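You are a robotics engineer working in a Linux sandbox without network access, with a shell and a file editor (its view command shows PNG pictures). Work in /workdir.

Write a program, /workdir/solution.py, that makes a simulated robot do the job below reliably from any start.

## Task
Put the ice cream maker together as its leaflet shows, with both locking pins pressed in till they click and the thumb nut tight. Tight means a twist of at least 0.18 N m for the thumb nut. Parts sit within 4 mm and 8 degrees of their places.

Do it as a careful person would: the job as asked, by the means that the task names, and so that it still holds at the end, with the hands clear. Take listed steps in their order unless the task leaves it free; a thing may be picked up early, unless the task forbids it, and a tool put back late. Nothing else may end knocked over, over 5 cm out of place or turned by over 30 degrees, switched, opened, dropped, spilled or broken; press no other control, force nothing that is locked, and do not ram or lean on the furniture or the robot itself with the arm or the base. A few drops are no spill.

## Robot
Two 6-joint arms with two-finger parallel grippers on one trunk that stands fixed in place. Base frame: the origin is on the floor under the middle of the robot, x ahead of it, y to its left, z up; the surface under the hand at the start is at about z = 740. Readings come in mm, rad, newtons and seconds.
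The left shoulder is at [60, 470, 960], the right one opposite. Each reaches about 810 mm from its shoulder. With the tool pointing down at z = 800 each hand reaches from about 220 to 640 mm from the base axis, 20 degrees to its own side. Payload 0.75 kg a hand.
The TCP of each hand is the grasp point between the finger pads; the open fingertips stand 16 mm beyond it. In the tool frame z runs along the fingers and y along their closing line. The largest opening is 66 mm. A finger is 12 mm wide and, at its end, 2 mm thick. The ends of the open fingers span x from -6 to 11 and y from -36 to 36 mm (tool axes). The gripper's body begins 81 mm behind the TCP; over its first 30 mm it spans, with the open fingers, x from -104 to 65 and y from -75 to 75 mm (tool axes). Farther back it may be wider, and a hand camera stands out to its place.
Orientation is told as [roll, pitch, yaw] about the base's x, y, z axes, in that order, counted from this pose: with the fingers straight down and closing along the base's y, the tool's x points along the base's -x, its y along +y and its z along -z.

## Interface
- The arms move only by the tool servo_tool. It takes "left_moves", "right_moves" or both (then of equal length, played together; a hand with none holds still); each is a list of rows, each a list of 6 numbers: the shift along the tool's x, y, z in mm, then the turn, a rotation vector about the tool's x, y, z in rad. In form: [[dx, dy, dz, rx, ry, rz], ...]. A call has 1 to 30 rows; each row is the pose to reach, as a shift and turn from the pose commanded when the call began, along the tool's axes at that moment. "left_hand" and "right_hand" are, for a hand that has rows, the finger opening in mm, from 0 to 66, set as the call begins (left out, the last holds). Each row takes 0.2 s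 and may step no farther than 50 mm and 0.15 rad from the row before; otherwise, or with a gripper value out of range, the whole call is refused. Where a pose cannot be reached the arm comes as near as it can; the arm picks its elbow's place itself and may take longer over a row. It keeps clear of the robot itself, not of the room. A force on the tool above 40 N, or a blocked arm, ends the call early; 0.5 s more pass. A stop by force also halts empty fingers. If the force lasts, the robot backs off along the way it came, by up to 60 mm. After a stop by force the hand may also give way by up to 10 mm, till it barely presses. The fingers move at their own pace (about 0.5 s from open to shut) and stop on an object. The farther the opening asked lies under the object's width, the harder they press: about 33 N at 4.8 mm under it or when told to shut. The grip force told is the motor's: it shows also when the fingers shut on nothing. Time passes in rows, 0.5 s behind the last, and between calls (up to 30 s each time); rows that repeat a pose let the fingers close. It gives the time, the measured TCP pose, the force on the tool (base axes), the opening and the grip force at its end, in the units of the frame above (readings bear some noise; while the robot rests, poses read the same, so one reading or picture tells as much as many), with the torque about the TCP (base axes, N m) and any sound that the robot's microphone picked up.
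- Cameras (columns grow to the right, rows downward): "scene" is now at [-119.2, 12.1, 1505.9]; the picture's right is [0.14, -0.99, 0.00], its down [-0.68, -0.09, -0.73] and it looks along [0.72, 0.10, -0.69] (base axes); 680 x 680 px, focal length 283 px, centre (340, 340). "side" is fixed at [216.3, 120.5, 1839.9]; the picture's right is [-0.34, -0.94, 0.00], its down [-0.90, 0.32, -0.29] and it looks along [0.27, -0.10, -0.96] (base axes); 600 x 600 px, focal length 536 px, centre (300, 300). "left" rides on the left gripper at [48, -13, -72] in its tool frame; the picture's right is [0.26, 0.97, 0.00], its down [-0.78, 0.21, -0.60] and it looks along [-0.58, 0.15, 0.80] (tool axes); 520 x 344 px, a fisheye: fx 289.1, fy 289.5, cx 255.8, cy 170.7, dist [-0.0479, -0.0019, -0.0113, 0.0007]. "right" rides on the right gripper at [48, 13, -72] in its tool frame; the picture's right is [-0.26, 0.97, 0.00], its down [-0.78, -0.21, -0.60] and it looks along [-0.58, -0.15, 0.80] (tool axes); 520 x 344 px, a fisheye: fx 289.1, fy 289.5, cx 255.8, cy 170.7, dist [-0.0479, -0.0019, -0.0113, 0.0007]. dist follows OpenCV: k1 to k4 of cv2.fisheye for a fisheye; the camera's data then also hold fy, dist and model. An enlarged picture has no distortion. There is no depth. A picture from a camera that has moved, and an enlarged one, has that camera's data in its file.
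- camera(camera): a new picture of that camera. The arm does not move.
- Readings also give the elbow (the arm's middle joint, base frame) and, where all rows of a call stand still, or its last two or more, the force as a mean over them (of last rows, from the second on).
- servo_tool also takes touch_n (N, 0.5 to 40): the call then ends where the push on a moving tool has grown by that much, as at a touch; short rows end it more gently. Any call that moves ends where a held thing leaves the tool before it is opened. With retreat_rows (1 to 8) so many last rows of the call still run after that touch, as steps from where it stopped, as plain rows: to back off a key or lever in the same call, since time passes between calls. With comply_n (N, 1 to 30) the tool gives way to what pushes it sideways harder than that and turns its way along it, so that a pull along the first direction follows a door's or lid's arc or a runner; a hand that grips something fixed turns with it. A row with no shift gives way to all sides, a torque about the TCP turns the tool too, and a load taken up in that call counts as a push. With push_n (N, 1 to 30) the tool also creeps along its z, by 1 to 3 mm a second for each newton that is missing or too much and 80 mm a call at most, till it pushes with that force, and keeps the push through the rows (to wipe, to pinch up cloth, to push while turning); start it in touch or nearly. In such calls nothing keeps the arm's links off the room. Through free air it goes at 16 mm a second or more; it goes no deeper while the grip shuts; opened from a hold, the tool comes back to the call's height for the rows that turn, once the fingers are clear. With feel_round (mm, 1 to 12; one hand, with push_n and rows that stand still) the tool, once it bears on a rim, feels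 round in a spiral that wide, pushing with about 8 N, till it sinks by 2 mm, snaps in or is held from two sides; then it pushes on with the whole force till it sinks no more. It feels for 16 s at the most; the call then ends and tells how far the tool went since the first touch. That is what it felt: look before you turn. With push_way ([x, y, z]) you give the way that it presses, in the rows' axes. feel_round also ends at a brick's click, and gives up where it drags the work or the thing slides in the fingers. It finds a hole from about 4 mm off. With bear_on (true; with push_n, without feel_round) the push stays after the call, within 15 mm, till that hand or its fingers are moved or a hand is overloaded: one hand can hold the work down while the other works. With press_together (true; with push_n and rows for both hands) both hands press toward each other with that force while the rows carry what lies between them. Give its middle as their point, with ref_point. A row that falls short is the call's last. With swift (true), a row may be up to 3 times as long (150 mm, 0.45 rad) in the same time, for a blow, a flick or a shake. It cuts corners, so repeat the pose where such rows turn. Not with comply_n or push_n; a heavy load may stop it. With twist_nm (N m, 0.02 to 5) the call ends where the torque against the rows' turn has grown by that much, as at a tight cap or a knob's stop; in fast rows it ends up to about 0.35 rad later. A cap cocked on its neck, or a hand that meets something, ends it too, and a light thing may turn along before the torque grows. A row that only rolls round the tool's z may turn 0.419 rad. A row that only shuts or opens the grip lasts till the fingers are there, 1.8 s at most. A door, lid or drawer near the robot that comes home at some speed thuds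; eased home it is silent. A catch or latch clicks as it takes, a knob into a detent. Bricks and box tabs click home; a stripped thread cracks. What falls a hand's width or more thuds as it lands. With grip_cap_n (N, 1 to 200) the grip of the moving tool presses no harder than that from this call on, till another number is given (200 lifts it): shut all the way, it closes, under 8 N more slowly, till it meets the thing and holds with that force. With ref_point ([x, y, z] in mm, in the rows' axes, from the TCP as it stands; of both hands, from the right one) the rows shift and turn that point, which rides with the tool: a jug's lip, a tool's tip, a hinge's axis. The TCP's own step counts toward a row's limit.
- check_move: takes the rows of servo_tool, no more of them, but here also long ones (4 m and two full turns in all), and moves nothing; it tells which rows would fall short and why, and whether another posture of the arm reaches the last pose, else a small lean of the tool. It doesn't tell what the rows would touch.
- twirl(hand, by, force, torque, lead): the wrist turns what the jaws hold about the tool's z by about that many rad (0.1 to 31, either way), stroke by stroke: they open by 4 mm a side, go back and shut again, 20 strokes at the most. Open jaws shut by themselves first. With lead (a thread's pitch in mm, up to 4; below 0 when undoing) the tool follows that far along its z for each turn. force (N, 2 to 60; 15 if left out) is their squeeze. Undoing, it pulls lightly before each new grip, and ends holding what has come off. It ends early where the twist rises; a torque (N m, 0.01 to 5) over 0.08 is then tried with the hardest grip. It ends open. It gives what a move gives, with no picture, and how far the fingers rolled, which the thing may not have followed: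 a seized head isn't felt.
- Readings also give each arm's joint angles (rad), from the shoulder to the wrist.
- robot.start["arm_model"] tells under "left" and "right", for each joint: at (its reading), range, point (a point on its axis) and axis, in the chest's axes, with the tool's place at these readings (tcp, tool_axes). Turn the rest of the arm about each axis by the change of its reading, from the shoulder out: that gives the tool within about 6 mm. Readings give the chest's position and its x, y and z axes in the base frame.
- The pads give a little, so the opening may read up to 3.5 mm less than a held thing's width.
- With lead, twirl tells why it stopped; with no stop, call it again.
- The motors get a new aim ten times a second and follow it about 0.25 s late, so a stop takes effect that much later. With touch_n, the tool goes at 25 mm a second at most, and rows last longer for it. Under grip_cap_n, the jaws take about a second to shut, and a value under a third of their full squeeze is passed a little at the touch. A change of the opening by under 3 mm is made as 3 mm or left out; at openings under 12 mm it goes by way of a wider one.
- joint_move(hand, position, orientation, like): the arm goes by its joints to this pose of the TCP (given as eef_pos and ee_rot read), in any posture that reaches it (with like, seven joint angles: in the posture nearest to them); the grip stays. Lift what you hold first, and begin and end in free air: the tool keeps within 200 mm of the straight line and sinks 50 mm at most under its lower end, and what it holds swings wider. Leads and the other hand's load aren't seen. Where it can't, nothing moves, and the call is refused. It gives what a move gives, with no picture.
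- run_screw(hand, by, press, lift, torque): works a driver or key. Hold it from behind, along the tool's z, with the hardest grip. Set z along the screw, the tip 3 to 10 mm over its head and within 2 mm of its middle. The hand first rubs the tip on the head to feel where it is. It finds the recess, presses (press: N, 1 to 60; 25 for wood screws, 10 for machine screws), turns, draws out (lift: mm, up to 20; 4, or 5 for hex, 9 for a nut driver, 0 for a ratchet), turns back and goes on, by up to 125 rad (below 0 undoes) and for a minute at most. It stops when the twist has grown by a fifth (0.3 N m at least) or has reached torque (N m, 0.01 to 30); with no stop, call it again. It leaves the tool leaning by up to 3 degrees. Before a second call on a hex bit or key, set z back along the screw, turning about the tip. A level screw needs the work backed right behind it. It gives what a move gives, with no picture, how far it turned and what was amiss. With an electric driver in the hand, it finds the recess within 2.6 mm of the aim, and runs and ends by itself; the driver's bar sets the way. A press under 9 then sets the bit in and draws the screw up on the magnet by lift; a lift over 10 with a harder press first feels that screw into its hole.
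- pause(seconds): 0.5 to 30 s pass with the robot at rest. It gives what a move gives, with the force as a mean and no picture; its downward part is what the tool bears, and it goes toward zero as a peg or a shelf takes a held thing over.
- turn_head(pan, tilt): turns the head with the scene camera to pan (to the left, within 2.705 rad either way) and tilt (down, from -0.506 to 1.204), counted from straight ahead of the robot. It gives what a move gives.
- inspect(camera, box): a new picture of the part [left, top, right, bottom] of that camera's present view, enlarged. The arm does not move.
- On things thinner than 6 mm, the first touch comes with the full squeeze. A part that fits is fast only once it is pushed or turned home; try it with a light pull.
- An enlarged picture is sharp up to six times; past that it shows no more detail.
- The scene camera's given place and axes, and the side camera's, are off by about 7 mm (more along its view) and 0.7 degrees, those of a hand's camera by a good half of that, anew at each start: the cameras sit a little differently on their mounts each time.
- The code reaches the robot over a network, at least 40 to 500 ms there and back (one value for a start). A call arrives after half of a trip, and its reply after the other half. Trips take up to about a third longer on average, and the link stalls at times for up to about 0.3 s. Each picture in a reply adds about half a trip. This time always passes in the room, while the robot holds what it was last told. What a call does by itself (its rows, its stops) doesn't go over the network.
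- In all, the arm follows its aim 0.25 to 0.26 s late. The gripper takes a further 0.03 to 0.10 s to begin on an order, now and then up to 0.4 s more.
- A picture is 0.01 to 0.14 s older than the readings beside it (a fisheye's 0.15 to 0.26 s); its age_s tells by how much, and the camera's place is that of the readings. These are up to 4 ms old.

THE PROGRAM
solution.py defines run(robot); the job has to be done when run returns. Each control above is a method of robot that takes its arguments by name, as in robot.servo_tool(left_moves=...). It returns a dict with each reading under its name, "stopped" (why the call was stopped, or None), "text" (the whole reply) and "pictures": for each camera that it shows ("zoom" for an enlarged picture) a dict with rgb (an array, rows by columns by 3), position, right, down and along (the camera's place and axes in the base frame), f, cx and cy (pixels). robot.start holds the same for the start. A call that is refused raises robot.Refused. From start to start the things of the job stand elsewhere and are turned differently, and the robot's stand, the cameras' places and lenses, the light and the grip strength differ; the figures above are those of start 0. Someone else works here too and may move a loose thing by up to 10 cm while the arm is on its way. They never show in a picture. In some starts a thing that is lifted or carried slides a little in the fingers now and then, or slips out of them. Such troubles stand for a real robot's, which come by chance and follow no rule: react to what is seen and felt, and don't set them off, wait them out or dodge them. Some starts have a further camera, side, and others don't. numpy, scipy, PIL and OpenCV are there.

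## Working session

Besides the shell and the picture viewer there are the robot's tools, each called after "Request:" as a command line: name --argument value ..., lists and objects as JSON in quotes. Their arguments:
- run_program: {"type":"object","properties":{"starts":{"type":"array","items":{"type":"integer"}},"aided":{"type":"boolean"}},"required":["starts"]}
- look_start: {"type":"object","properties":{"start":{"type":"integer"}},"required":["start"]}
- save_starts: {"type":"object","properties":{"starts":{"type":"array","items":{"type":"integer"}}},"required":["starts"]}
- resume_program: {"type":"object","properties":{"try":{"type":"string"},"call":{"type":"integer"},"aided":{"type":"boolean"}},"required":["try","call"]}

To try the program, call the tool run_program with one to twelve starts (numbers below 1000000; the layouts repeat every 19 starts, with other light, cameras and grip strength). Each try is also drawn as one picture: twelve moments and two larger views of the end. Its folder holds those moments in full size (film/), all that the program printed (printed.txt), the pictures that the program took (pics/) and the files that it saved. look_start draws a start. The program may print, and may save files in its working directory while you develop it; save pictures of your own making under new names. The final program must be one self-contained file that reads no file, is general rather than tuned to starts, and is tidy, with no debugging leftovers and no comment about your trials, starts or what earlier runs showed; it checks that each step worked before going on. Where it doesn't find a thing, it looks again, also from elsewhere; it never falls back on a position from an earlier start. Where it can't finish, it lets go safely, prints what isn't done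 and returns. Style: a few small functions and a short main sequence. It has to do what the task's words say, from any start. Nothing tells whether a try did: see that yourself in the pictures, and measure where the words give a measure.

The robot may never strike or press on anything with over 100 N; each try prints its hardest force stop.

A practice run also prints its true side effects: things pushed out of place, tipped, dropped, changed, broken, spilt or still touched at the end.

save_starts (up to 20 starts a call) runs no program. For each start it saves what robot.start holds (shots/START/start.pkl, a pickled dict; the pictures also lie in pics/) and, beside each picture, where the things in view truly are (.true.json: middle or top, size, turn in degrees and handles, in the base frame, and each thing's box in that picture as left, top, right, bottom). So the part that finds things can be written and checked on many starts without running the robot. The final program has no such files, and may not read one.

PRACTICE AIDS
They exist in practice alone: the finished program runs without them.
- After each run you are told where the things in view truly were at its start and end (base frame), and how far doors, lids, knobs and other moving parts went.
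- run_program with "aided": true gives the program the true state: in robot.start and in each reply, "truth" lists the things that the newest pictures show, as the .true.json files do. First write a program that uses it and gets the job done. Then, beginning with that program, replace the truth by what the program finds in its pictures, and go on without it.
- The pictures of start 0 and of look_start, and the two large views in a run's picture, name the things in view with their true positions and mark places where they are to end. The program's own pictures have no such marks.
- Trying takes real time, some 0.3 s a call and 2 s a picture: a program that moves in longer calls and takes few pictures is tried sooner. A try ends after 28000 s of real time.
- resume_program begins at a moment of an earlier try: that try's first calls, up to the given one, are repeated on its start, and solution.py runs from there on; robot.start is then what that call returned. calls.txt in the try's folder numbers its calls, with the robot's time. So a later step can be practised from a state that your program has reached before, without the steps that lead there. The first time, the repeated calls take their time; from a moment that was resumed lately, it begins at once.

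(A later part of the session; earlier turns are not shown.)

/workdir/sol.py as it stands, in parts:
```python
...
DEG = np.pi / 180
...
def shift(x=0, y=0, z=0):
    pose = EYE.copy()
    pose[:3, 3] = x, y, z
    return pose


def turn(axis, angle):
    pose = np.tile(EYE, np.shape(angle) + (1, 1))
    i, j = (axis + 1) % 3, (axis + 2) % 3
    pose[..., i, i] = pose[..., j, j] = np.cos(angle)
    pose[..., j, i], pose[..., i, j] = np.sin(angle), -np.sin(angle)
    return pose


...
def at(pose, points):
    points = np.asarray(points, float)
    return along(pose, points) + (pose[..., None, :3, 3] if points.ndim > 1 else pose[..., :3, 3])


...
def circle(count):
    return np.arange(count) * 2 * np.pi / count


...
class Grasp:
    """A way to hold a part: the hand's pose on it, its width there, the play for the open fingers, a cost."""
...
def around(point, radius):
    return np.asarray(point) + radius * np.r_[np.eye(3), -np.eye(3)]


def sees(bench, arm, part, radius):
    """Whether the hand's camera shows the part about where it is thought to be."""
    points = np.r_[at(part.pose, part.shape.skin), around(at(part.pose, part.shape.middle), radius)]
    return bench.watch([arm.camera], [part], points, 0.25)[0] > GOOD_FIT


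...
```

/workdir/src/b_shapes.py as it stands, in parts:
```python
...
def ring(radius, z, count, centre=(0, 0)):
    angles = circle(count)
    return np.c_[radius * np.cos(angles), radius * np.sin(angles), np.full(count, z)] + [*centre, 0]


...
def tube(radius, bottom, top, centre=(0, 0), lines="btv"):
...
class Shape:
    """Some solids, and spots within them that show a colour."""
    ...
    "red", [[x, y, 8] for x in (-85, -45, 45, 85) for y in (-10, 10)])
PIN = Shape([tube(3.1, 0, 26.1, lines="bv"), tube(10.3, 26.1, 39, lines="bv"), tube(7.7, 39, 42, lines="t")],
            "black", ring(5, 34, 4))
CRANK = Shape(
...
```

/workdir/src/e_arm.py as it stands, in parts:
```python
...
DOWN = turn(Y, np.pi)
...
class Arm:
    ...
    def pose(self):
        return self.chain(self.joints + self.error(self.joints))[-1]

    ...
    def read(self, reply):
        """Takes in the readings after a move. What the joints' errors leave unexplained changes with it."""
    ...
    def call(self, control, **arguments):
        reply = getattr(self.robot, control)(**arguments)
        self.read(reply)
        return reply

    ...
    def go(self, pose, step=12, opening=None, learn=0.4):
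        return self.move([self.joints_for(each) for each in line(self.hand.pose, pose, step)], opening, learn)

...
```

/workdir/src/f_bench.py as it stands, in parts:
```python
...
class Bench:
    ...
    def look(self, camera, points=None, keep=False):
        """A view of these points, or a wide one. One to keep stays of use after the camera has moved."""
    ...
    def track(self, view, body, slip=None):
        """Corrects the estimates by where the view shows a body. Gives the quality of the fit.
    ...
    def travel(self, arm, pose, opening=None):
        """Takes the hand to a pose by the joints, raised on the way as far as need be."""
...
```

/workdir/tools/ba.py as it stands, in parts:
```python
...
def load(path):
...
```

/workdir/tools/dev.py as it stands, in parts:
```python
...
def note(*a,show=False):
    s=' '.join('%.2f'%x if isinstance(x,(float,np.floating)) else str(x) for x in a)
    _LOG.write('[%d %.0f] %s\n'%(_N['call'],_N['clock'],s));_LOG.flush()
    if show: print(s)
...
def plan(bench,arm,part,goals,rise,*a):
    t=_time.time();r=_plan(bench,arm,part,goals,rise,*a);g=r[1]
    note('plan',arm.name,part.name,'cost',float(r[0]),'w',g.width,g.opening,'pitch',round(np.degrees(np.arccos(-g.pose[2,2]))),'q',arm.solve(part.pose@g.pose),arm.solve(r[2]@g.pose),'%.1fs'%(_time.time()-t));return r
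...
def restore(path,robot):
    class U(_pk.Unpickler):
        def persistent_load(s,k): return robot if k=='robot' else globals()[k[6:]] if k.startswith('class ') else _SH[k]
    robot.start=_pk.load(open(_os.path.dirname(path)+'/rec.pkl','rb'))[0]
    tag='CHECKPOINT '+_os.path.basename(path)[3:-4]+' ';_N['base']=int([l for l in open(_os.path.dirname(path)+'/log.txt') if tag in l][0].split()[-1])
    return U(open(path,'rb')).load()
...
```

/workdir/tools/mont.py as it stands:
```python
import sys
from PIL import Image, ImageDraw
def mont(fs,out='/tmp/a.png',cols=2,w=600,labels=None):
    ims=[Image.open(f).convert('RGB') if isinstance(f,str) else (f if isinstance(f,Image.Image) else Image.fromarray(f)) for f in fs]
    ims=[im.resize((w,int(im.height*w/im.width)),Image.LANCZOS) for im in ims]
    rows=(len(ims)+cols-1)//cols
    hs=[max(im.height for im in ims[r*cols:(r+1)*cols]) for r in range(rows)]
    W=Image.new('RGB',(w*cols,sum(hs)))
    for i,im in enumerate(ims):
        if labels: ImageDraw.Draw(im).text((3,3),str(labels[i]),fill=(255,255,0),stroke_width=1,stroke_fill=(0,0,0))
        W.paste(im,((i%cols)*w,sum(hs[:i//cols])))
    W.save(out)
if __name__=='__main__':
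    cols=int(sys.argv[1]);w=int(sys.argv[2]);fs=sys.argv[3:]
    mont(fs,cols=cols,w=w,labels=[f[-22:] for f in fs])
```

```bash
cd /workdir; cat tools/dev.py tools/build.py e1.py e3.py; ls; ls runs | tail -20
```

```text
# ---- development hooks
import pickle as _pk, time as _time, io as _io, os as _os, traceback as _tb
np.set_printoptions(precision=2,suppress=True,linewidth=200)
_LOG=open('log.txt','w');_N={'call':0,'pic':0,'clock':0};_REC=[]
def note(*a,show=False):
    s=' '.join('%.2f'%x if isinstance(x,(float,np.floating)) else str(x) for x in a)
    _LOG.write('[%d %.0f] %s\n'%(_N['call'],_N['clock'],s));_LOG.flush()
    if show: print(s)
def d6(T): return log(T)*[1,1,1,57.3,57.3,57.3]
class Spy:
    def __init__(s,r): s.r=r;s.start=r.start;s.Refused=r.Refused;s.truth=r.start.get('truth')
    def __getattr__(s,k):
        def f(**kw):
            r=getattr(s.r,k)(**kw);_N['call']+=1;_N['clock']=r.get('clock',_N['clock'])
            if 'truth' in r: s.truth=r['truth']
            if k=='inspect': _N['pic']+=1
            q=dict(r);q['pictures']={n:{**p,'rgb':cv2.imencode('.png',p['rgb'])[1]} for n,p in r.get('pictures',{}).items()};_REC.append((k,kw,q))
            if r.get('stopped') or k not in('servo_tool','inspect','joint_move') or any(w in r['text'] for w in('sound','heard','click','thud')):
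                note('TEXT',k,[l for l in r['text'].split('\n') if not l.startswith(('left_','right_','chest','head','clock','truth'))][:6])
            return r
        return f
_track=Bench.track
def _t(self,view,body,*a):
    p0=inv(view.pose)@body.pose;q=_track(self,view,body,*a)
    if q is not None:
        p=inv(view.pose)@body.pose;c=shift(*body.shape.middle)
        note('  pic',view.n,view.camera.name,'f%d'%view.focus,body.name,float(q),d6(inv(p0@c)@p@c).round(1))
        E=view.visible_edges(body.shape,p,[(x.shape,inv(view.pose)@x.pose) for x in self.parts if x is not body]+[b for b in view.blockers if b[0] is not body.shape],400)
        for u in view.pixels(outline(E,p)[0])[0] if len(E) else []: cv2.circle(view.im,tuple(int(x) for x in u*8),7,(0,255,0) if q>GOOD_FIT else (255,0,255),-1,cv2.LINE_AA,3)
    cv2.imwrite('v%03d.jpg'%view.n,view.im[...,::-1],[1,90]);return q
Bench.track=_t
_look=Bench.look
def _l(self,*a,**k):
    v=_look(self,*a,**k);v.n=_N['pic'];v.im=v.rgb.copy();return v
Bench.look=_l
_move=Arm.move
def _m(self,path,*a,**k):
    r=_move(self,path,*a,**k);T=self.chain(path[-1])[-1];H=self.chain(self.joints)[-1]
    note('  move',self.name,len(path),self.hand.pose[:3,3].round(),'err',(H-T)[:3,3].round(1),'w',self.opening);return r
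Arm.move=_m
_grip=Arm.grip
def _g(self,o):
    r=_grip(self,o);note('grip',self.name,o,self.opening,r[self.name+'_grip_force'],r[self.name+'_ft_force']);return r
Arm.grip=_g
_detect=detect
def detect(views,shape,known):
    t=_time.time();p,s=_detect(views,shape,known);note('detect',NAMES[shape],len(views),float(s),at(p,shape.middle).round(),'tilt',round(np.degrees(np.arccos(min(1,p[2,2])))),'%.1fs'%(_time.time()-t));return p,s
_plan=plan
def plan(bench,arm,part,goals,rise,*a):
    t=_time.time();r=_plan(bench,arm,part,goals,rise,*a);g=r[1]
    note('plan',arm.name,part.name,'cost',float(r[0]),'w',g.width,g.opening,'pitch',round(np.degrees(np.arccos(-g.pose[2,2]))),'q',arm.solve(part.pose@g.pose),arm.solve(r[2]@g.pose),'%.1fs'%(_time.time()-t));return r
def _wrap(cls,name,post):
    f=getattr(cls,name)
    def g(self,*a,**k):
        try: r=f(self,*a,**k)
        except Trouble as t: note('TROUBLE in',name,t);raise
        post(self,r,a);return r
    setattr(cls,name,g)
def _off(s): return d6(inv(s.base.pose@s.seat)@s.part.pose).round(1)
_wrap(Insertion,'look',lambda s,r,a:note('LOOK',s.part.name,_off(s),'base',d6(inv(s.bench.parts[0].pose)@s.base.pose if s.base.parent else s.base.pose).round(1),'hand',d6(inv(DOWN)@s.part.local).round(1) if s.arm.load else ''))
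_wrap(Insertion,'aim',lambda s,r,a:note('AIM',s.part.name,a,_off(s)))
_wrap(Insertion,'sink',lambda s,r,a:note('SINK',s.part.name,a,r,_off(s)))
_wrap(Insertion,'settle',lambda s,r,a:note('SEATED',s.part.name,_off(s),show=True))
_TI=Trouble.__init__
def _ti(s,*a): note('Trouble:',*a,show=True);_TI(s,*a)
Trouble.__init__=_ti
_SH={k:v for k,v in list(globals().items()) if isinstance(v,Shape)};_SH.update(F0=FINGERS[0],F1=FINGERS[1])
class _P(_pk.Pickler):
    def persistent_id(s,o):
        if isinstance(o,Spy): return 'robot'
        if isinstance(o,Shape): return [k for k,v in _SH.items() if v is o][0]
        if isinstance(o,type) and globals().get(o.__name__) is o: return 'class '+o.__name__
def checkpoint(name,state):
    with open('ck_%s.pkl'%name,'wb') as f: _P(f,2).dump(state)
    note('CHECKPOINT',name,'call',_N['call']+_N.get('base',0))
def restore(path,robot):
    class U(_pk.Unpickler):
        def persistent_load(s,k): return robot if k=='robot' else globals()[k[6:]] if k.startswith('class ') else _SH[k]
    robot.start=_pk.load(open(_os.path.dirname(path)+'/rec.pkl','rb'))[0]
    tag='CHECKPOINT '+_os.path.basename(path)[3:-4]+' ';_N['base']=int([l for l in open(_os.path.dirname(path)+'/log.txt') if tag in l][0].split()[-1])
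    return U(open(path,'rb')).load()
def guarded(main):
    def run(robot):
        robot=Spy(robot);t=_time.time()
        try: main(robot)
        except Exception: note(_tb.format_exc()[-500:],show=True)
        note('calls',_N['call'],'pics',_N['pic'],'clock',_N['clock'],'real %.0f'%(_time.time()-t),show=True)
        _pk.dump((robot.start,_REC),open('rec.pkl','wb'))
    return run
import glob,sys
src=''.join(open(f).read() for f in sorted(glob.glob('/workdir/src/[a-z]_*.py')))
open('/workdir/sol.py','w').write(src)
extra=''.join('\n\n'+open(f).read() for f in sys.argv[1:])
open('/workdir/solution.py','w').write(src+extra)
@guarded
def run(robot):
    b=Bench(robot);tub=take_stock(b);checkpoint('stock',b)
    draw_near(b,tub);checkpoint('near',b)
    fit_can(b,tub);checkpoint('can',b)
    for k in range(4): fit_pack(b,tub)
    checkpoint('packs',b)
    d=fit_dasher(b,tub);checkpoint('dasher',b)
    fit_lid(b,tub,d);checkpoint('lid',b)
    fit_bar(b,tub,d);checkpoint('bar',b)
import os
def txt(r): return [l for l in r['text'].split('\n') if not l.startswith(('left','right_','right j','chest','head','truth','clock'))]
@guarded
def run(robot):
    near=robot.start['right_eef_pos']
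    b=restore('/workdir/runs/014_start41/ck_bar.pkl',robot);tub=b.parts[0]
    dasher=[p for p in b.parts if p.shape is DASHER][0]
    job=fit_pin(b,tub);checkpoint('pin',b)
    pin,arm=job.part,job.arm
    P=[Grasp(turn(Z,y)@shift(z=43)@turn(Y,p*DEG)@DOWN@shift(-4.2,0,-16),-8,4,(p/15)**2) for y in circle(24) for p in(-20,-10,0,10,20)]
    c,g,_=plan(b,arm,pin,pin.pose[None],0,P)
    b.travel(arm,pin.pose@shift(z=25)@g.pose,0);sees(b,arm,pin,40)
    for k in range(3): arm.go(pin.pose@shift(z=3)@g.pose,6)
    arm.go(pin.pose@shift(z=-1)@g.pose,learn=0)
    for F in(5,10,15,20,25,30):
        r=arm.press(at(arm.hand.pose,[4.2,0,16]),F)
        A=arm.axes(arm.joints);p=arm.chain(arm.joints)[-1][:3,3];f=np.array(r['left_mean force']);M=np.array(r['left_ft_torque'])
        note(F,f,r['left_ft_force'],'tip',at(inv(tub.pose)@arm.hand.pose,[4.2,0,16]),'e',np.degrees(arm.joints-arm.command),txt(r),show=True)
        if 'click' in r['text']: break
    arm.go(shift(z=40)@arm.hand.pose,learn=0);job.look(.5);note('PIN',_off(job),show=True)
    checkpoint('pressed',b)
    fit_crank(b,dasher);checkpoint('crank',b)
ba5.pkl
e1.py
e2.py
e3.py
old
pics
runs
shots
sol.py
solution.py
src
start0
t1.py
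t2.py
tools
006_start30
006_start32
006_start33
006_start34
006_start35
006_start36
007_start0
007_start22
008_start0
008_start22
009_start22
010_start22
011_start22
012_start22
013_start22
014_start38
014_start41
014_start42
014_start46
015_start41
```

```bash
cd /workdir; ls runs/015_start41 runs/015_start41/film | head -80; cat runs/015_start41/printed.txt | cut -c1-400; tail -60 runs/015_start41/log.txt | cut -c1-220; ls shots/* | head -30
```

```text
runs/015_start41:
calls.txt
ck_pin.pkl
film
film.png
log.txt
pics
printed.txt
rec.pkl
solution.py
v001.jpg
v002.jpg
v003.jpg
v004.jpg
v005.jpg
v006.jpg
v007.jpg
v008.jpg
v009.jpg

runs/015_start41/film:
00_0s.png
01_29s.png
02_70s.png
03_115s.png
04_146s.png
05_182s.png
06_250s.png
07_322s.png
08_404s.png
09_506s.png
10_624s.png
11_733s.png
SEATED locking pin [0.8 0.7 7.8 2.1 0.8 0.4]
5 [ 1.19 -2.11  9.02] [-0.9, 1.8, 7.8] tip [ 97.52   0.57 182.1 ] e [-0.07  0.22 -0.26  0.02  0.18 -0.04] []
10 [-1.45  0.94 16.84] [-1.7, 2.1, 17.4] tip [ 96.14   1.82 180.29] e [-0.15 -1.28 -0.66  0.08  0.04 -0.3 ] []
15 [ 3.18 -5.09 28.56] [4.5, -7.3, 30.5] tip [ 96.05   2.37 179.79] e [-0.11 -2.81 -1.3   0.21 -0.27 -0.36] []
Trouble: the left arm stopped: stopped in row 5 (left hand): the force on the tool passed its limit at 40 N (the readings are from after the stop); the commanded pose is now the measured one
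n press
    return self.send([slack + share * gives for share in (0.3, 0.6, 0.8, 1, 1, 1, 1, 1)])
           ~~~~~~~~~^^^^^^^^^^^^^^^^^^^^^^^^^^^^^^^^^^^^^^^^^^^^^^^^^^^^^^^^^^^^^^^^^^^^^
  File "solution.py", line 647, in send
    raise Trouble(f"the {self.name} arm stopped: {reply['stopped']}")
<run_path>.Trouble: the left arm stopped: stopped in row 5 (left hand): the force on the tool passed its limit at 40 N (the readings are from after the stop); the commanded pose is now the measured one

calls 45 pics 9 clock 733.30 real 218
[12 673]   move left 27 [416.  18. 955.] err [-0.3  1.  -2. ] w 19.60
[14 673]   pic 3 left f466 tub 0.75 [ 2.1 -0.2  0.1 -0.   0.2  0.8]
[14 673]   pic 3 left f466 locking pin 0.87 [  5.4   1.3  -2.   -1.4 -25.2   0.2]
[14 673]   pic 4 scene f1621 tub 0.76 [-1.9  0.1  0.   0.   0.  -0.2]
[14 673]   pic 4 scene f1621 locking pin 0.65 [ 0.5 -0.1 -1.2  0.1  0.2 -0. ]
[14 673] LOOK locking pin [ 15.7  -1.8  46.4  -1.3 -24.6  -0.8] base [312.2  -9.1 739.7  -0.1  -0.3   9.2] hand [  28.3   -0.2  -32.6   81.6   -4.2 -156.2]
[15 680]   move left 14 [417.  17. 949.] err [ 1.5 -0.2  1.5] w 19.60
[17 680]   pic 5 left f502 tub 0.71 [0.7 0.3 0.8 0.1 0.1 0. ]
[17 680]   pic 5 left f502 locking pin 0.89 [-0.2  0.   0.2 -0.   0.3 -0. ]
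[17 680]   pic 6 scene f1621 tub 0.74 [-0.6  0.   0.   0.  -0.  -0. ]
[17 680]   pic 6 scene f1621 locking pin 0.74 [-0.   0.2  0.3 -0.  -0.  -0. ]
[17 680] LOOK locking pin [-1.2  1.3 32.3  0.4  0.1 -0.2] base [312.3  -9.  739.8  -0.1  -0.3   9.2] hand [  28.2   -0.3  -32.3   81.8   -4.2 -156.1]
[18 684]   move left 1 [415.  17. 946.] err [-0.1 -0.   1. ] w 19.60
[18 684] AIM locking pin (29.1, 1) [-0.   0.1 30.1  0.2  0.1 -0.2]
[19 686]   move left 1 [415.  17. 943.] err [-0.1  0.1  0.6] w 19.60
[20 687]   move left 1 [415.  16. 942.] err [-0.2 -0.4  1.6] w 19.60
[21 688]   move left 1 [414.  16. 939.] err [-0.6 -0.6  1.6] w 19.60
[22 690]   move left 1 [414.  16. 935.] err [-0.5 -0.4  1.1] w 19.60
[22 690] SINK locking pin (22.1,) True [ 0.5 -0.3 19.3 -0.   0.1 -0.1]
[22 690] AIM locking pin (17.4, 0.8) [ 0.5 -0.3 19.3 -0.   0.1 -0.1]
[23 692]   move left 1 [414.  16. 934.] err [-0.5 -0.4  1.6] w 19.60
[24 693]   move left 1 [415.  16. 931.] err [-0.2 -0.3  2.1] w 19.60
[25 695]   move left 1 [415.  16. 930.] err [ 0.  -0.6  3.8] w 19.60
[26 696]   move left 1 [415.  15. 927.] err [-0.2 -1.2  4.1] w 19.60
[27 698]   move left 1 [415.  15. 926.] err [-0.2 -1.2  6.3] w 19.60
[28 699]   move left 1 [415.  16. 924.] err [-0.2 -0.9  7.3] w 19.60
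[28 699] SINK locking pin (10.4,) True [ 1.3  0.5  8.7  0.4 -0.6  0.2]
[29 701]   move left 1 [415.  16. 924.] err [-0.2 -1.   3.6] w 19.60
[30 702]   move left 1 [415.  16. 924.] err [-0.2 -1.   2.9] w 19.60
[31 704]   move left 1 [415.  16. 924.] err [-0.1 -0.9  5.8] w 19.60
[31 704] SINK locking pin (-4, 4) False [ 1.2  0.5  8.7  0.4 -0.5 -0.1]
[32 705]   move left 1 [415.  16. 924.] err [ 0.   0.2 -0.3] w 29.60
[33 708]   move left 5 [433.  54. 944.] err [ 0.1  0.3 -8.1] w 29.60
[35 708]   pic 7 left f644 tub 0.73 [ 0.5 -0.3 -0.6  0.1  0.1  0.5]
[35 708]   pic 7 left f644 locking pin 0.86 [ 0.1 -0.5 -0.9  0.  -1.6 -0.1]
[35 708]   pic 8 scene f1621 tub 0.75 [-0.6  0.3  0.   0.  -0.  -0.2]
[35 708]   pic 8 scene f1621 locking pin 0.78 [ 0.   0.2 -0.5  1.6  2.8  0.6]
[35 708] LOOK locking pin [0.8 0.7 7.8 2.1 0.8 0.4] base [312.3  -9.1 739.8  -0.1  -0.3   9.5] hand 
[35 708] SEATED locking pin [0.8 0.7 7.8 2.1 0.8 0.4]
[35 708] CHECKPOINT pin call 338
[35 708] plan left locking pin cost 3.04 w -8 0 pitch 10 q [-0.94  0.71  0.9   0.05  1.33 -0.07] [-0.94  0.71  0.9   0.05  1.33 -0.07] 0.1s
[36 717]   move left 24 [407.   5. 966.] err [-0.3  0.2 -0.3] w 0.00
[37 717]   pic 9 left f810 locking pin 0.98 [ 0.2  0.6  0.8  2.1 -1.3  0.1]
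[38 720]   move left 4 [408.   6. 940.] err [-0.2 -0.7 -4.8] w 0.00
[39 722]   move left 1 [407.   7. 940.] err [-0.7  0.3 -4.9] w 0.00
[40 723]   move left 1 [408.   7. 940.] err [ 0.  -0.1 -4.9] w 0.00
[41 725]   move left 1 [408.   6. 940.] err [-0.3 -0.2 -1. ] w 0.00
[42 727] 5 [ 1.19 -2.11  9.02] [-0.9, 1.8, 7.8] tip [ 97.52   0.57 182.1 ] e [-0.07  0.22 -0.26  0.02  0.18 -0.04] []
[43 729] 10 [-1.45  0.94 16.84] [-1.7, 2.1, 17.4] tip [ 96.14   1.82 180.29] e [-0.15 -1.28 -0.66  0.08  0.04 -0.3 ] []
[44 732] 15 [ 3.18 -5.09 28.56] [4.5, -7.3, 30.5] tip [ 96.05   2.37 179.79] e [-0.11 -2.81 -1.3   0.21 -0.27 -0.36] []
[45 733] TEXT servo_tool ["left joints allow a turn about the tool's z of: [2.967, -2.967]", 'stops so far: 1, the hardest at 40 N', 'stopped in row 5 (left hand): the force on the tool passed its limit at 40 N (the read
[45 733] Trouble: the left arm stopped: stopped in row 5 (left hand): the force on the tool passed its limit at 40 N (the readings are from after the stop); the commanded pose is now the measured one
[45 733] n press
    return self.send([slack + share * gives for share in (0.3, 0.6, 0.8, 1, 1, 1, 1, 1)])
           ~~~~~~~~~^^^^^^^^^^^^^^^^^^^^^^^^^^^^^^^^^^^^^^^^^^^^^^^^^^^^^^^^^^^^^^^^^^^^^
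  File "solution.py", line 647, in send
    raise Trouble(f"the {self.name} arm stopped: {reply['stopped']}")
<run_path>.Trouble: the left arm stopped: stopped in row 5 (left hand): the force on the tool passed its limit at 40 N (the readings are from after the stop); the commanded pose is now the measured one

[45 733] calls 45 pics 9 clock 733.30 real 218
shots/0:
pics
start.pkl

shots/1:
pics
start.pkl

shots/10:
pics
start.pkl

shots/11:
pics
start.pkl

shots/12:
pics
start.pkl

shots/13:
pics
start.pkl

shots/14:
pics
start.pkl

shots/15:
pics
```

```bash
cd /workdir; ls old pics | head -60; cat tools/replay.py tools/dims.py tools/dbg.py; python3 - <<'E'
import json,glob
f=glob.glob('shots/0/*.true.json')+glob.glob('shots/0/pics/*.true.json')+glob.glob('shots/*/pics/*.true.json')
print(f[:3])
print(open(f[0]).read()[:3500])
E
```

```text
old:
ba0.pkl
ba1.pkl
ba2.pkl
ba3.pkl
ba3b.pkl
ba4.pkl
exp1.py
exp2.py
exp3.py
t1.py
t10.py
t11.py
t12.py
t2.py
t3.py
t4.py
t5.py
t6.py
t7.py
t8.py
t9.py

pics:
import sys,os,pickle,cv2,shutil
run=os.path.abspath(sys.argv[1]);src=open('/workdir/solution.py').read()
st,rec=pickle.load(open(run+'/rec.pkl','rb'))
shutil.rmtree('/tmp/rp',ignore_errors=True);os.makedirs('/tmp/rp');os.chdir('/tmp/rp')
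class R:
    start=st;i=0
    class Refused(Exception):pass
    def __getattr__(s,k):
        def f(**kw):
            while s.i<len(rec) and rec[s.i][0]!=k and rec[s.i][0]=='inspect': s.i+=1
            if s.i>=len(rec) or rec[s.i][0]!=k: raise SystemExit('diverged at %d: %s'%(s.i,k))
            r=dict(rec[s.i][2]);s.i+=1
            r['pictures']={n:{**p,'rgb':cv2.imdecode(p['rgb'],1)} for n,p in r['pictures'].items()};return r
        return f
G={'__name__':'solution'};exec(compile(src,'solution.py','exec'),G);
if len(sys.argv)>2:
    import numpy as np
    T=G['Bench'].track;OUT=[]
    def t(self,view,body,*a):
        q=T(self,view,body,*a);inv=np.linalg.inv;sh=body.shape
        if q and q>.55:
            p=inv(view.pose)@body.pose
            bl=[(x.shape,inv(view.pose)@x.pose) for x in self.parts if x is not body]+[b for b in view.blockers if b[0] is not sh]
            groups=[(i,j,r) for i,s_ in enumerate(sh.solids) for j,r in enumerate(s_.edges)]
            E=view.visible_edges(sh,p,bl,3000)
            if len(E):
                key={r.tobytes():(i,j) for i,j,R_ in groups for r in R_};gid=[key[r.tobytes()] for r in E]
                pts,tan,_=G['outline'](E,p);n=G['unit'](view.directions(pts,tan))[:,::-1]*[-1,1]
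                reach=float(np.clip(1.0*view.focus/np.median(pts[:,2]),2,6))
                off,w=view.nearest_edges(view.pixels(pts)[0],n,reach)
                pull=np.c_[n,-(n*pts[:,:2]).sum(1)/pts[:,2]]*view.focus/pts[:,2:]@p[:3,:3]
                OUT.append(([k for k,v in G['_SH'].items() if v is sh][0],view.camera.name,np.array(gid),E,pull,off,w,G['at'](inv(p),pts)))
        return q
    G['Bench'].track=t
try: G['run'](R())
finally:
    if len(sys.argv)>2: pickle.dump(OUT,open(sys.argv[2],'wb'))

import sys,pickle,numpy as np,collections
np.set_printoptions(precision=1,suppress=True,linewidth=200)
D=collections.defaultdict(list)
for f in sys.argv[2:]:
    for name,cam,gid,E,pull,off,w,P in pickle.load(open(f,'rb')):
        if name not in sys.argv[1].split(','): continue
        for g in set(map(tuple,gid)):
            m=(gid==g).all(1);e=E[m]
            if e[0,12]>0:
                A=np.c_[(pull[m]*(P[m]-e[:,:3])).sum(1)/e[0,12],np.zeros(m.sum())]
            else: A=np.c_[(pull[m]*e[:,6:9]).sum(1),(pull[m]*e[:,9:12]).sum(1)]
            D[(name,)+g].append((A,off[m],w[m],e))
for k in sorted(D):
    A,o,w,e=[np.concatenate([d[i] for d in D[k]]) for i in range(4)]
    if w.sum()<40: continue
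    x=np.zeros(2)
    for s in(4,3,2,1.5,1,1,1):
        W=w/(1+((o-A@x)/s)**2)**2;H=A.T*W@A;x=np.linalg.solve(H+.5*np.eye(2),A.T@(W*o))
    sd=np.sqrt(np.diag(np.linalg.inv(H/20+1e-3*np.eye(2))))
    print(k[0],int(k[1]),int(k[2]),'at',e[0,:3],'a',e[0,6:9],'b',e[0,9:12],'r',e[0,12],'d %.2f %.2f'%tuple(x),'sd %.1f %.1f'%tuple(sd),'inl %.2f n %d'%(W.sum()/len(W),len(W)))
import sys,pickle,time
sys.path[:0]=['/workdir','/workdir/tools']
from sol import *
import sol
from mont import mont
np.set_printoptions(precision=2,suppress=True,linewidth=170)
NAMES={"ice cream tub":TUB,"ice pack":PACK,"cream can":CAN,"cream can lid":LID,"cross bar":BAR,"hand crank":CRANK,"locking pin":PIN,"thumb nut":NUT,"dasher":DASHER,"ice pack tray":PACK_TRAY,"cream can tray":CAN_TRAY}
def overlay(view,items,scale=1,blockers=None):
    im=cv2.resize(view.rgb,None,fx=scale,fy=scale,interpolation=cv2.INTER_CUBIC)
    L=[(s,inv(view.pose)@p) for s,p in items]
    for i,(s,p) in enumerate(L):
        E=view.visible_edges(s,p,L[:i]+L[i+1:]+[b for b in view.blockers if b[0] is not s],700)
        if len(E)==0: continue
        for u in view.pixels(outline(E,p)[0])[0]: cv2.circle(im,tuple(int(x) for x in ((u+.5)*scale-.5)*8),7,(0,255,0),-1,cv2.LINE_AA,3)
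    return im
class Fake:
    def __init__(s,st): s.start=st
['shots/0/pics/000_side.true.json', 'shots/0/pics/000_scene.true.json', 'shots/0/pics/000_right.true.json']
{"time_s": 0.0, "things": [{"name": "ice cream tub", "centre": [461.0, 93.0, 818.0], "size": [226.0, 180.0, 156.0], "yaw": -11.0, "tilt": 0, "foot_top_z": [740.0, 896.0], "box": [223, 263, 319, 386]}, {"name": "ice pack", "centre": [542.0, 445.0, 808.0], "size": [46.0, 20.0, 125.0], "yaw": 0.0, "tilt": 0, "foot_top_z": [746.0, 871.0], "box": [70, 335, 105, 368]}, {"name": "ice pack", "centre": [629.0, 429.0, 802.0], "size": [46.0, 20.0, 125.0], "yaw": -45.0, "tilt": 0, "foot_top_z": [740.0, 865.0], "box": [67, 291, 108, 329]}, {"name": "ice pack", "centre": [541.0, 325.0, 808.0], "size": [46.0, 20.0, 125.0], "yaw": 0.0, "tilt": 0, "foot_top_z": [746.0, 871.0], "box": [133, 315, 162, 350]}, {"name": "ice pack", "centre": [541.0, 265.0, 808.0], "size": [46.0, 20.0, 125.0], "yaw": 0.0, "tilt": 0, "foot_top_z": [746.0, 871.0], "box": [164, 305, 181, 339]}, {"name": "cream can", "centre": [413.0, -277.0, 803.0], "size": [72.0, 72.0, 115.0], "yaw": 59.0, "tilt": 0, "foot_top_z": [746.0, 861.0], "box": [443, 270, 480, 320]}, {"name": "dasher", "centre": [560.0, -255.0, 831.0], "size": [64.0, 64.0, 171.0], "yaw": -89.0, "tilt": 0, "foot_top_z": [746.0, 917.0], "box": [397, 212, 433, 258]}, {"name": "cream can lid", "centre": [492.0, -122.0, 757.0], "size": [76.0, 76.0, 22.0], "yaw": 22.0, "tilt": 0, "foot_top_z": [746.0, 768.0], "box": [347, 276, 383, 310]}, {"name": "cross bar", "centre": [345.0, 423.0, 764.0], "size": [224.0, 35.0, 18.0], "yaw": 114.0, "tilt": 9, "foot_top_z": [752.0, 775.0], "box": [80, 410, 164, 497]}, {"name": "hand crank", "centre": [496.0, -248.0, 775.0], "size": [80.0, 23.0, 58.0], "yaw":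 -96.0, "tilt": 0, "foot_top_z": [746.0, 804.0], "box": [399, 258, 441, 282]}, {"name": "locking pin", "centre": [466.0, 381.0, 757.0], "size": [21.0, 21.0, 42.0], "yaw": 26.0, "tilt": 90, "foot_top_z": [743.0, 770.0], "box": [130, 372, 149, 391]}, {"name": "locking pin", "centre": [494.0, 451.0, 756.0], "size": [21.0, 21.0, 42.0], "yaw": 90.0, "tilt": 90, "foot_top_z": [744.0, 769.0], "box": [95, 370, 107, 391]}, {"name": "thumb nut", "centre": [451.0, 286.0, 754.0], "size": [27.0, 26.0, 17.0], "yaw": 180.0, "tilt": 0, "foot_top_z": [746.0, 763.0], "box": [179, 367, 190, 380]}, {"name": "cream can tray", "centre": [494.0, -196.0, 753.0], "size": [260.0, 260.0, 26.0], "yaw": -89.0, "tilt": 0, "foot_top_z": [740.0, 766.0], "box": [319, 212, 476, 358]}, {"name": "ice pack tray", "centre": [457.0, 356.0, 755.0], "size": [260.0, 260.0, 31.0], "yaw": -90.0, "tilt": 0, "foot_top_z": [740.0, 771.0], "box": [81, 306, 200, 462]}]}
```

View /workdir/runs/015_start41/film.png

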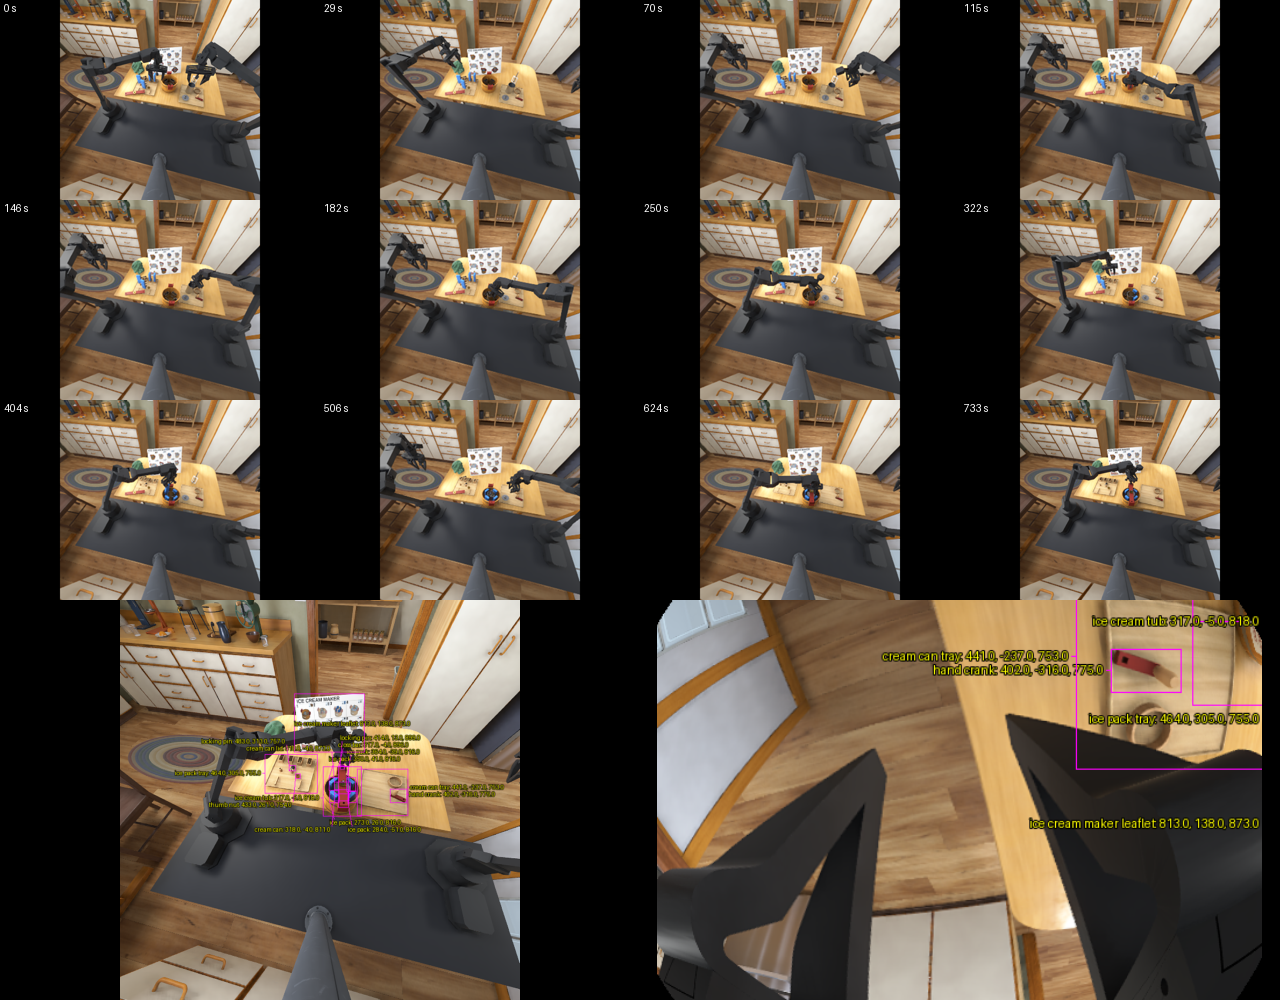

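```bash
cd /workdir; python3 tools/mont.py 3 560 runs/015_start41/v007.jpg runs/015_start41/v008.jpg runs/015_start41/v009.jpg; ls runs/015_start41/pics | tail -12; find . -iname '*leaf*' | head; python3 - <<'E'
import pickle
st,rec=pickle.load(open('runs/015_start41/rec.pkl','rb'))
print(rec[-1][2]['text'][:2500]); print(rec[-2][2]['text'][:1500]); print(rec[-2][2].keys())
E
```

```text
360_zoom.json
360_zoom.png
362_zoom.json
362_zoom.png
363_zoom.json
363_zoom.png
381_zoom.json
381_zoom.png
382_zoom.json
382_zoom.png
384_zoom.json
384_zoom.png
./runs/002_start0/leaf2.png
./runs/002_start0/leaf.png
clock: 733.3
left_eef_pos: [412.0, 17.3, 934.2]
left_ee_rot: [0.056, -0.215, -0.907]
left_ft_force: [0.3, 0.7, 2.0]
left_ft_torque: [0.02, -0.04, -0.03]
left_gripper_width: 0.2
left_grip_force: 0.8
left_joint angles: [0.932, 0.668, 0.0, 1.0, -0.065, 1.26, 0.042]
left_elbow: [199.1, 283.1, 1159.0]
right_eef_pos: [310.9, -555.0, 1084.8]
right_ee_rot: [0.007, -0.097, 0.056]
right_ft_force: [-0.3, 0.5, -0.6]
right_ft_torque: [0.02, 0.0, 0.01]
right_gripper_width: 38.8
right_grip_force: 0.1
right_joint angles: [-0.36, -0.365, 0.0, 1.862, 0.045, 1.559, -0.415]
right_elbow: [12.0, -451.9, 1262.1]
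left joints allow a turn about the tool's z of: [2.967, -2.967]
chest position: [-0.0, 0.2, 959.8]
chest axes: [[1.0, 0.0, 0.0], [0.0, 1.0, 0.0], [0.0, 0.0, 1.0]]
head pan, tilt: [0.197, 1.023]
stops so far: 1, the hardest at 40 N
stopped in row 5 (left hand): the force on the tool passed its limit at 40 N (the readings are from after the stop); the commanded pose is now the measured one
clock: 731.6
left_eef_pos: [411.3, 16.6, 933.7]
left_ee_rot: [0.058, -0.215, -0.909]
left_ft_force: [4.5, -7.3, 30.5]
left_mean force: [3.18, -5.09, 28.56]
left_ft_torque: [0.08, 0.15, 0.03]
left_gripper_width: 0.0
left_grip_force: 25.9
left_joint angles: [0.934, 0.67, 0.0, 0.998, -0.065, 1.262, 0.042]
left_elbow: [199.0, 283.1, 1158.0]
right_eef_pos: [310.9, -555.0, 1084.8]
right_ee_rot: [0.007, -0.097, 0.056]
right_ft_force: [0.6, 0.0, -0.6]
right_mean force: [-0.22, 0.09, 0.03]
right_ft_torque: [0.01, 0.0, 0.02]
right_gripper_width: 38.8
right_grip_force: 0.0
right_joint angles: [-0.36, -0.365, 0.0, 1.862, 0.045, 1.559, -0.415]
right_elbow: [12.0, -451.9, 1262.1]
left joints allow a turn about the tool's z of: [2.967, -2.967]
chest position: [-0.4, 0.2, 959.8]
chest axes: [[1.0, 0.0, 0.0004], [0.0, 1.0, 0.0], [-0.0004, 0.0, 1.0]]
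head pan, tilt: [0.197, 1.023]
dict_keys(['stopped', 'text', 'clock', 'left_eef_pos', 'left_ee_rot', 'left_ft_force', 'left_mean force', 'left_ft_torque', 'left_gripper_width', 'left_grip_force', 'left_joint angles', 'left_elbow', 'right_eef_pos', 'right_ee_rot', 'right_ft_force', 'right_mean force', 'right_ft_torque', 'right_gripper_width', 'right_grip_force', 'right_joint angles', 'right_elbow', "left joints allow a turn about the tool's z of", 'chest position', 'chest axes', 'head pan, tilt', 'pictures'])
```

View /tmp/a.png

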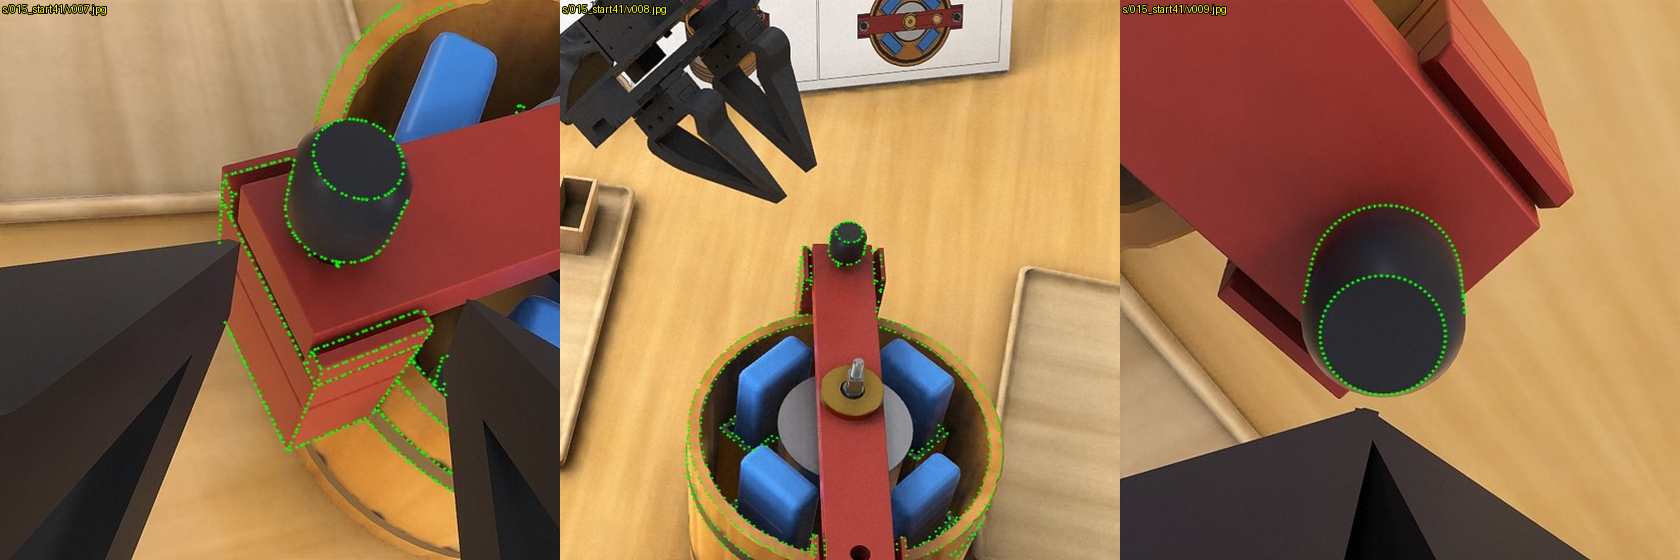

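```bash
cd /workdir; python3 - <<'E'
import re
s=open('src/b_shapes.py').read()
s=s.replace('''PIN = Shape([tube(3.1, 0, 26.1, lines="bv"), tube(10.3, 26.1, 39, lines="bv"), tube(7.7, 39, 42, lines="t")],
            "black", ring(5, 34, 4))''','''PIN = Shape([tube(3, 0, 1.5, lines="b"), tube(4, 1.5, 26.1, lines="v"), tube(10.4, 26.1, 39, lines="bv"),
             tube(7.7, 39, 42, lines="t")], "black", ring(5, 34, 4))''')
open('src/b_shapes.py','w').write(s)
E
cat > e3.py <<'E'
def txt(r): return [l[:300] for l in r['text'].split('\n') if not l.startswith(('left','right_','right j','chest','head','truth','clock'))]
def tru(robot,name): return [(t['centre'],t['tilt'],t['foot_top_z']) for t in robot.truth if t['name']==name]
@guarded
def run(robot):
    b=restore('/workdir/runs/015_start41/ck_pin.pkl',robot);tub=b.parts[0]
    pin=[p for p in b.parts if p.shape is PIN and p.parent is tub][0];arm=b.arms[0]
    P=[Grasp(turn(Z,y)@shift(z=43)@turn(Y,p*DEG)@DOWN@shift(-4.2,0,-16),-8,4,(p/5)**2) for y in circle(24) for p in(0,)]
    c,g,_=plan(b,arm,pin,pin.pose[None],0,P)
    b.travel(arm,pin.pose@shift(z=25)@g.pose,0);sees(b,arm,pin,40)
    for k in range(3): arm.go(pin.pose@shift(z=8)@g.pose,6)
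    sees(b,arm,pin,30)
    for k in range(3): arm.go(pin.pose@shift(z=2)@g.pose,6,learn=0)
    note('tip',at(inv(pin.pose)@arm.hand.pose,[4.2,0,16]),show=True)
    for F in(4,8,12,16,20,25,30):
        r=arm.call('servo_tool',left_moves=[[0]*6]*15,push_n=F)
        note(F,r.get('left_mean force'),'tip',at(inv(tub.pose)@arm.hand.pose,[4.2,0,16]),txt(r),show=True)
        v=b.look(arm.camera,around(at(pin.pose,[0,0,25]),35));b.track(v,pin)
        note(tru(robot,'locking pin'),show=True)
        if 'click' in r['text']: break
E
python3 tools/build.py tools/dev.py e3.py
```

```text
(no output)
```

Request:
resume_program --try "015_start41" --call 338 --aided true

```text
start 41: the program ran to its end; ended at 759 s after 24 calls; force stops 0; side effects: ic pin2 is still touched; picture: runs/016_start41/film.png
truly, at the start (base frame, mm): ice cream tub middle [500.0, 34.0, 818.0], turned 11.0 degrees; ice pack middle [431.0, 318.0, 808.0], turned -105.0 degrees; ice pack middle [496.0, 390.0, 808.0], turned 99.0 degrees; ice pack middle [555.0, 275.0, 808.0], turned 0.0 degrees; ice pack middle [555.0, 215.0, 808.0], turned 0.0 degrees; cream can middle [482.0, -202.0, 803.0], turned 2.0 degrees; dasher middle [646.0, -259.0, 825.0], turned -128.0 degrees; cream can lid middle [385.0, -169.0, 757.0], turned -93.0 degrees; cross bar middle [333.0, 396.0, 760.0], turned -72.0 degrees; hand crank middle [402.0, -316.0, 775.0], turned 70.0 degrees; locking pin middle [475.0, 322.0, 757.0], turned -123.0 degrees; locking pin middle [609.0, 367.0, 753.0], turned -14.0 degrees; thumb nut middle [438.0, 262.0, 754.0], turned 91.0 degrees; ice pack tray middle [470.0, 305.0, 755.0], turned -90.0 degrees; cream can tray middle [441.0, -237.0, 753.0], turned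 -93.0 degrees
truly, at the end (base frame, mm): ice cream tub middle [321.0, -1.0, 818.0], turned 6.0 degrees; ice pack middle [356.0, 42.0, 817.0], turned -40.0 degrees; ice pack middle [278.0, 33.0, 817.0], turned 51.0 degrees; ice pack middle [364.0, -38.0, 817.0], turned 51.0 degrees; ice pack middle [284.0, -45.0, 817.0], turned -39.0 degrees; cream can middle [321.0, 0.0, 812.0], turned 27.0 degrees; dasher middle [321.0, 0.0, 844.0], turned -84.0 degrees; cream can lid middle [321.0, 0.0, 873.0], turned -80.0 degrees; cross bar middle [321.0, -1.0, 896.0], turned -174.0 degrees; hand crank middle [402.0, -316.0, 775.0], turned 70.0 degrees; locking pin middle [483.0, 313.0, 757.0], turned -122.0 degrees; locking pin middle [422.0, 8.0, 899.0], turned 40.0 degrees; thumb nut middle [433.0, 261.0, 754.0], turned 92.0 degrees; cream can tray middle [441.0, -237.0, 753.0], turned -93.0 degrees; ice pack tray middle [464.0, 305.0, 755.0], turned -89.0 degrees; ice cream maker leaflet middle [813.0, 138.0, 873.0], turned -70.0 degrees
tip [ 0.36  0.3  44.46]
4 [9.94, -14.79, 8.29] tip [ 98.79  -2.74 182.01] []
[([483.0, 313.0, 757.0], 90, [744.0, 770.0]), ([416.0, 11.0, 900.0], 4, [878.0, 922.0])]
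8 [8.96, -13.37, 12.87] tip [ 99.2   -2.85 181.77] []
[([483.0, 313.0, 757.0], 90, [744.0, 770.0]), ([417.0, 11.0, 900.0], 5, [878.0, 922.0])]
12 [9.13, -13.4, 17.47] tip [ 99.77  -3.14 182.09] []
[([483.0, 313.0, 757.0], 90, [744.0, 770.0]), ([417.0, 11.0, 900.0], 6, [877.0, 922.0])]
16 [7.09, -10.65, 21.45] tip [100.13  -3.65 181.83] []
[([483.0, 313.0, 757.0], 90, [744.0, 770.0]), ([417.0, 11.0, 899.0], 7, [877.0, 922.0])]
20 [4.28, -7.04, 25.37] tip [100.98  -4.4  181.78] []
[([483.0, 313.0, 757.0], 90, [744.0, 770.0]), ([418.0, 10.0, 899.0], 8, [877.0, 922.0])]
25 [3.07, -5.15, 30.78] tip [102.98  -5.86 181.94] []
[([483.0, 313.0, 757.0], 90, [744.0, 770.0]), ([420.0, 9.0, 899.0], 8, [877.0, 921.0])]
30 [4.43, -6.93, 36.34] tip [104.45  -7.39 181.83] []
[([483.0, 313.0, 757.0], 90, [744.0, 770.0]), ([422.0, 8.0, 899.0], 8, [877.0, 921.0])]
calls 24 pics 9 clock 758.40 real 152
```

```bash
cd /workdir; python3 tools/mont.py 4 450 runs/016_start41/v00[1-5].jpg runs/016_start41/v00[79].jpg runs/002_start0/leaf2.png; cut -c1-200 runs/016_start41/log.txt | head -30
```

```text
[0 0] plan left locking pin cost 203.13 w -8 0 pitch 0 q [-0.94  1.05  0.24  0.04  1.82 -0.31] [-0.94  1.05  0.24  0.04  1.82 -0.31] 0.0s
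[2 716]   move left 26 [405.   9. 962.] err [-0.9 -0.1 -1.3] w 0.00
[3 716]   pic 1 left f737 locking pin 0.95 [-0.9 -0.3  0.   2.4 -0.6  0.2]
[4 719]   move left 3 [410.   6. 940.] err [ 0.4  0.3 -9.6] w 0.00
[5 721]   move left 2 [410.   6. 945.] err [ 0.1  0.3 -4.5] w 0.00
[6 723]   move left 1 [410.   6. 950.] err [ 0.1 -0.   1. ] w 0.00
[7 723]   pic 2 left f868 locking pin 0.96 [ 0.9  1.4  1.1 -0.5  0.2  0.1]
[8 726]   move left 2 [411.   4. 945.] err [ 0.3 -0.4  1. ] w 0.00
[9 727]   move left 1 [411.   4. 939.] err [-0.3 -0.3 -5.3] w 0.00
[10 729]   move left 1 [411.   4. 944.] err [ 0.2 -0.4 -0.5] w 0.00
[10 729] tip [ 0.36  0.3  44.46]
[11 732] 4 [9.94, -14.79, 8.29] tip [ 98.79  -2.74 182.01] []
[12 732]   pic 3 left f659 locking pin 0.70 [ 1.   0.8 -0.2 -0.2 -0.  -0. ]
[12 732] [([483.0, 313.0, 757.0], 90, [744.0, 770.0]), ([416.0, 11.0, 900.0], 4, [878.0, 922.0])]
[13 737] 8 [8.96, -13.37, 12.87] tip [ 99.2   -2.85 181.77] []
[14 737]   pic 4 left f655 locking pin 0.63 [ 0.3  0.3 -0.3 -0.1 -0.  -0. ]
[14 737] [([483.0, 313.0, 757.0], 90, [744.0, 770.0]), ([417.0, 11.0, 900.0], 5, [878.0, 922.0])]
[15 741] 12 [9.13, -13.4, 17.47] tip [ 99.77  -3.14 182.09] []
[16 741]   pic 5 left f659 locking pin 0.64 [ 0.1  0.6 -0.2 -0.  -0.  -0. ]
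[16 741] [([483.0, 313.0, 757.0], 90, [744.0, 770.0]), ([417.0, 11.0, 900.0], 6, [877.0, 922.0])]
[17 745] 16 [7.09, -10.65, 21.45] tip [100.13  -3.65 181.83] []
[18 745]   pic 6 left f655 locking pin 0.59 [ 0.2  0.7 -0.2 -0.  -0.  -0. ]
[18 745] [([483.0, 313.0, 757.0], 90, [744.0, 770.0]), ([417.0, 11.0, 899.0], 7, [877.0, 922.0])]
[19 750] 20 [4.28, -7.04, 25.37] tip [100.98  -4.4  181.78] []
[20 750]   pic 7 left f651 locking pin 0.58 [ 0.2  1.1 -0.1 -0.  -0.1 -0. ]
[20 750] [([483.0, 313.0, 757.0], 90, [744.0, 770.0]), ([418.0, 10.0, 899.0], 8, [877.0, 922.0])]
[21 754] 25 [3.07, -5.15, 30.78] tip [102.98  -5.86 181.94] []
[22 754]   pic 8 left f644 locking pin 0.21 [-0. -0.  0.  0. -0. -0.]
[22 754] [([483.0, 313.0, 757.0], 90, [744.0, 770.0]), ([420.0, 9.0, 899.0], 8, [877.0, 921.0])]
[23 758] 30 [4.43, -6.93, 36.34] tip [104.45  -7.39 181.83] []
```

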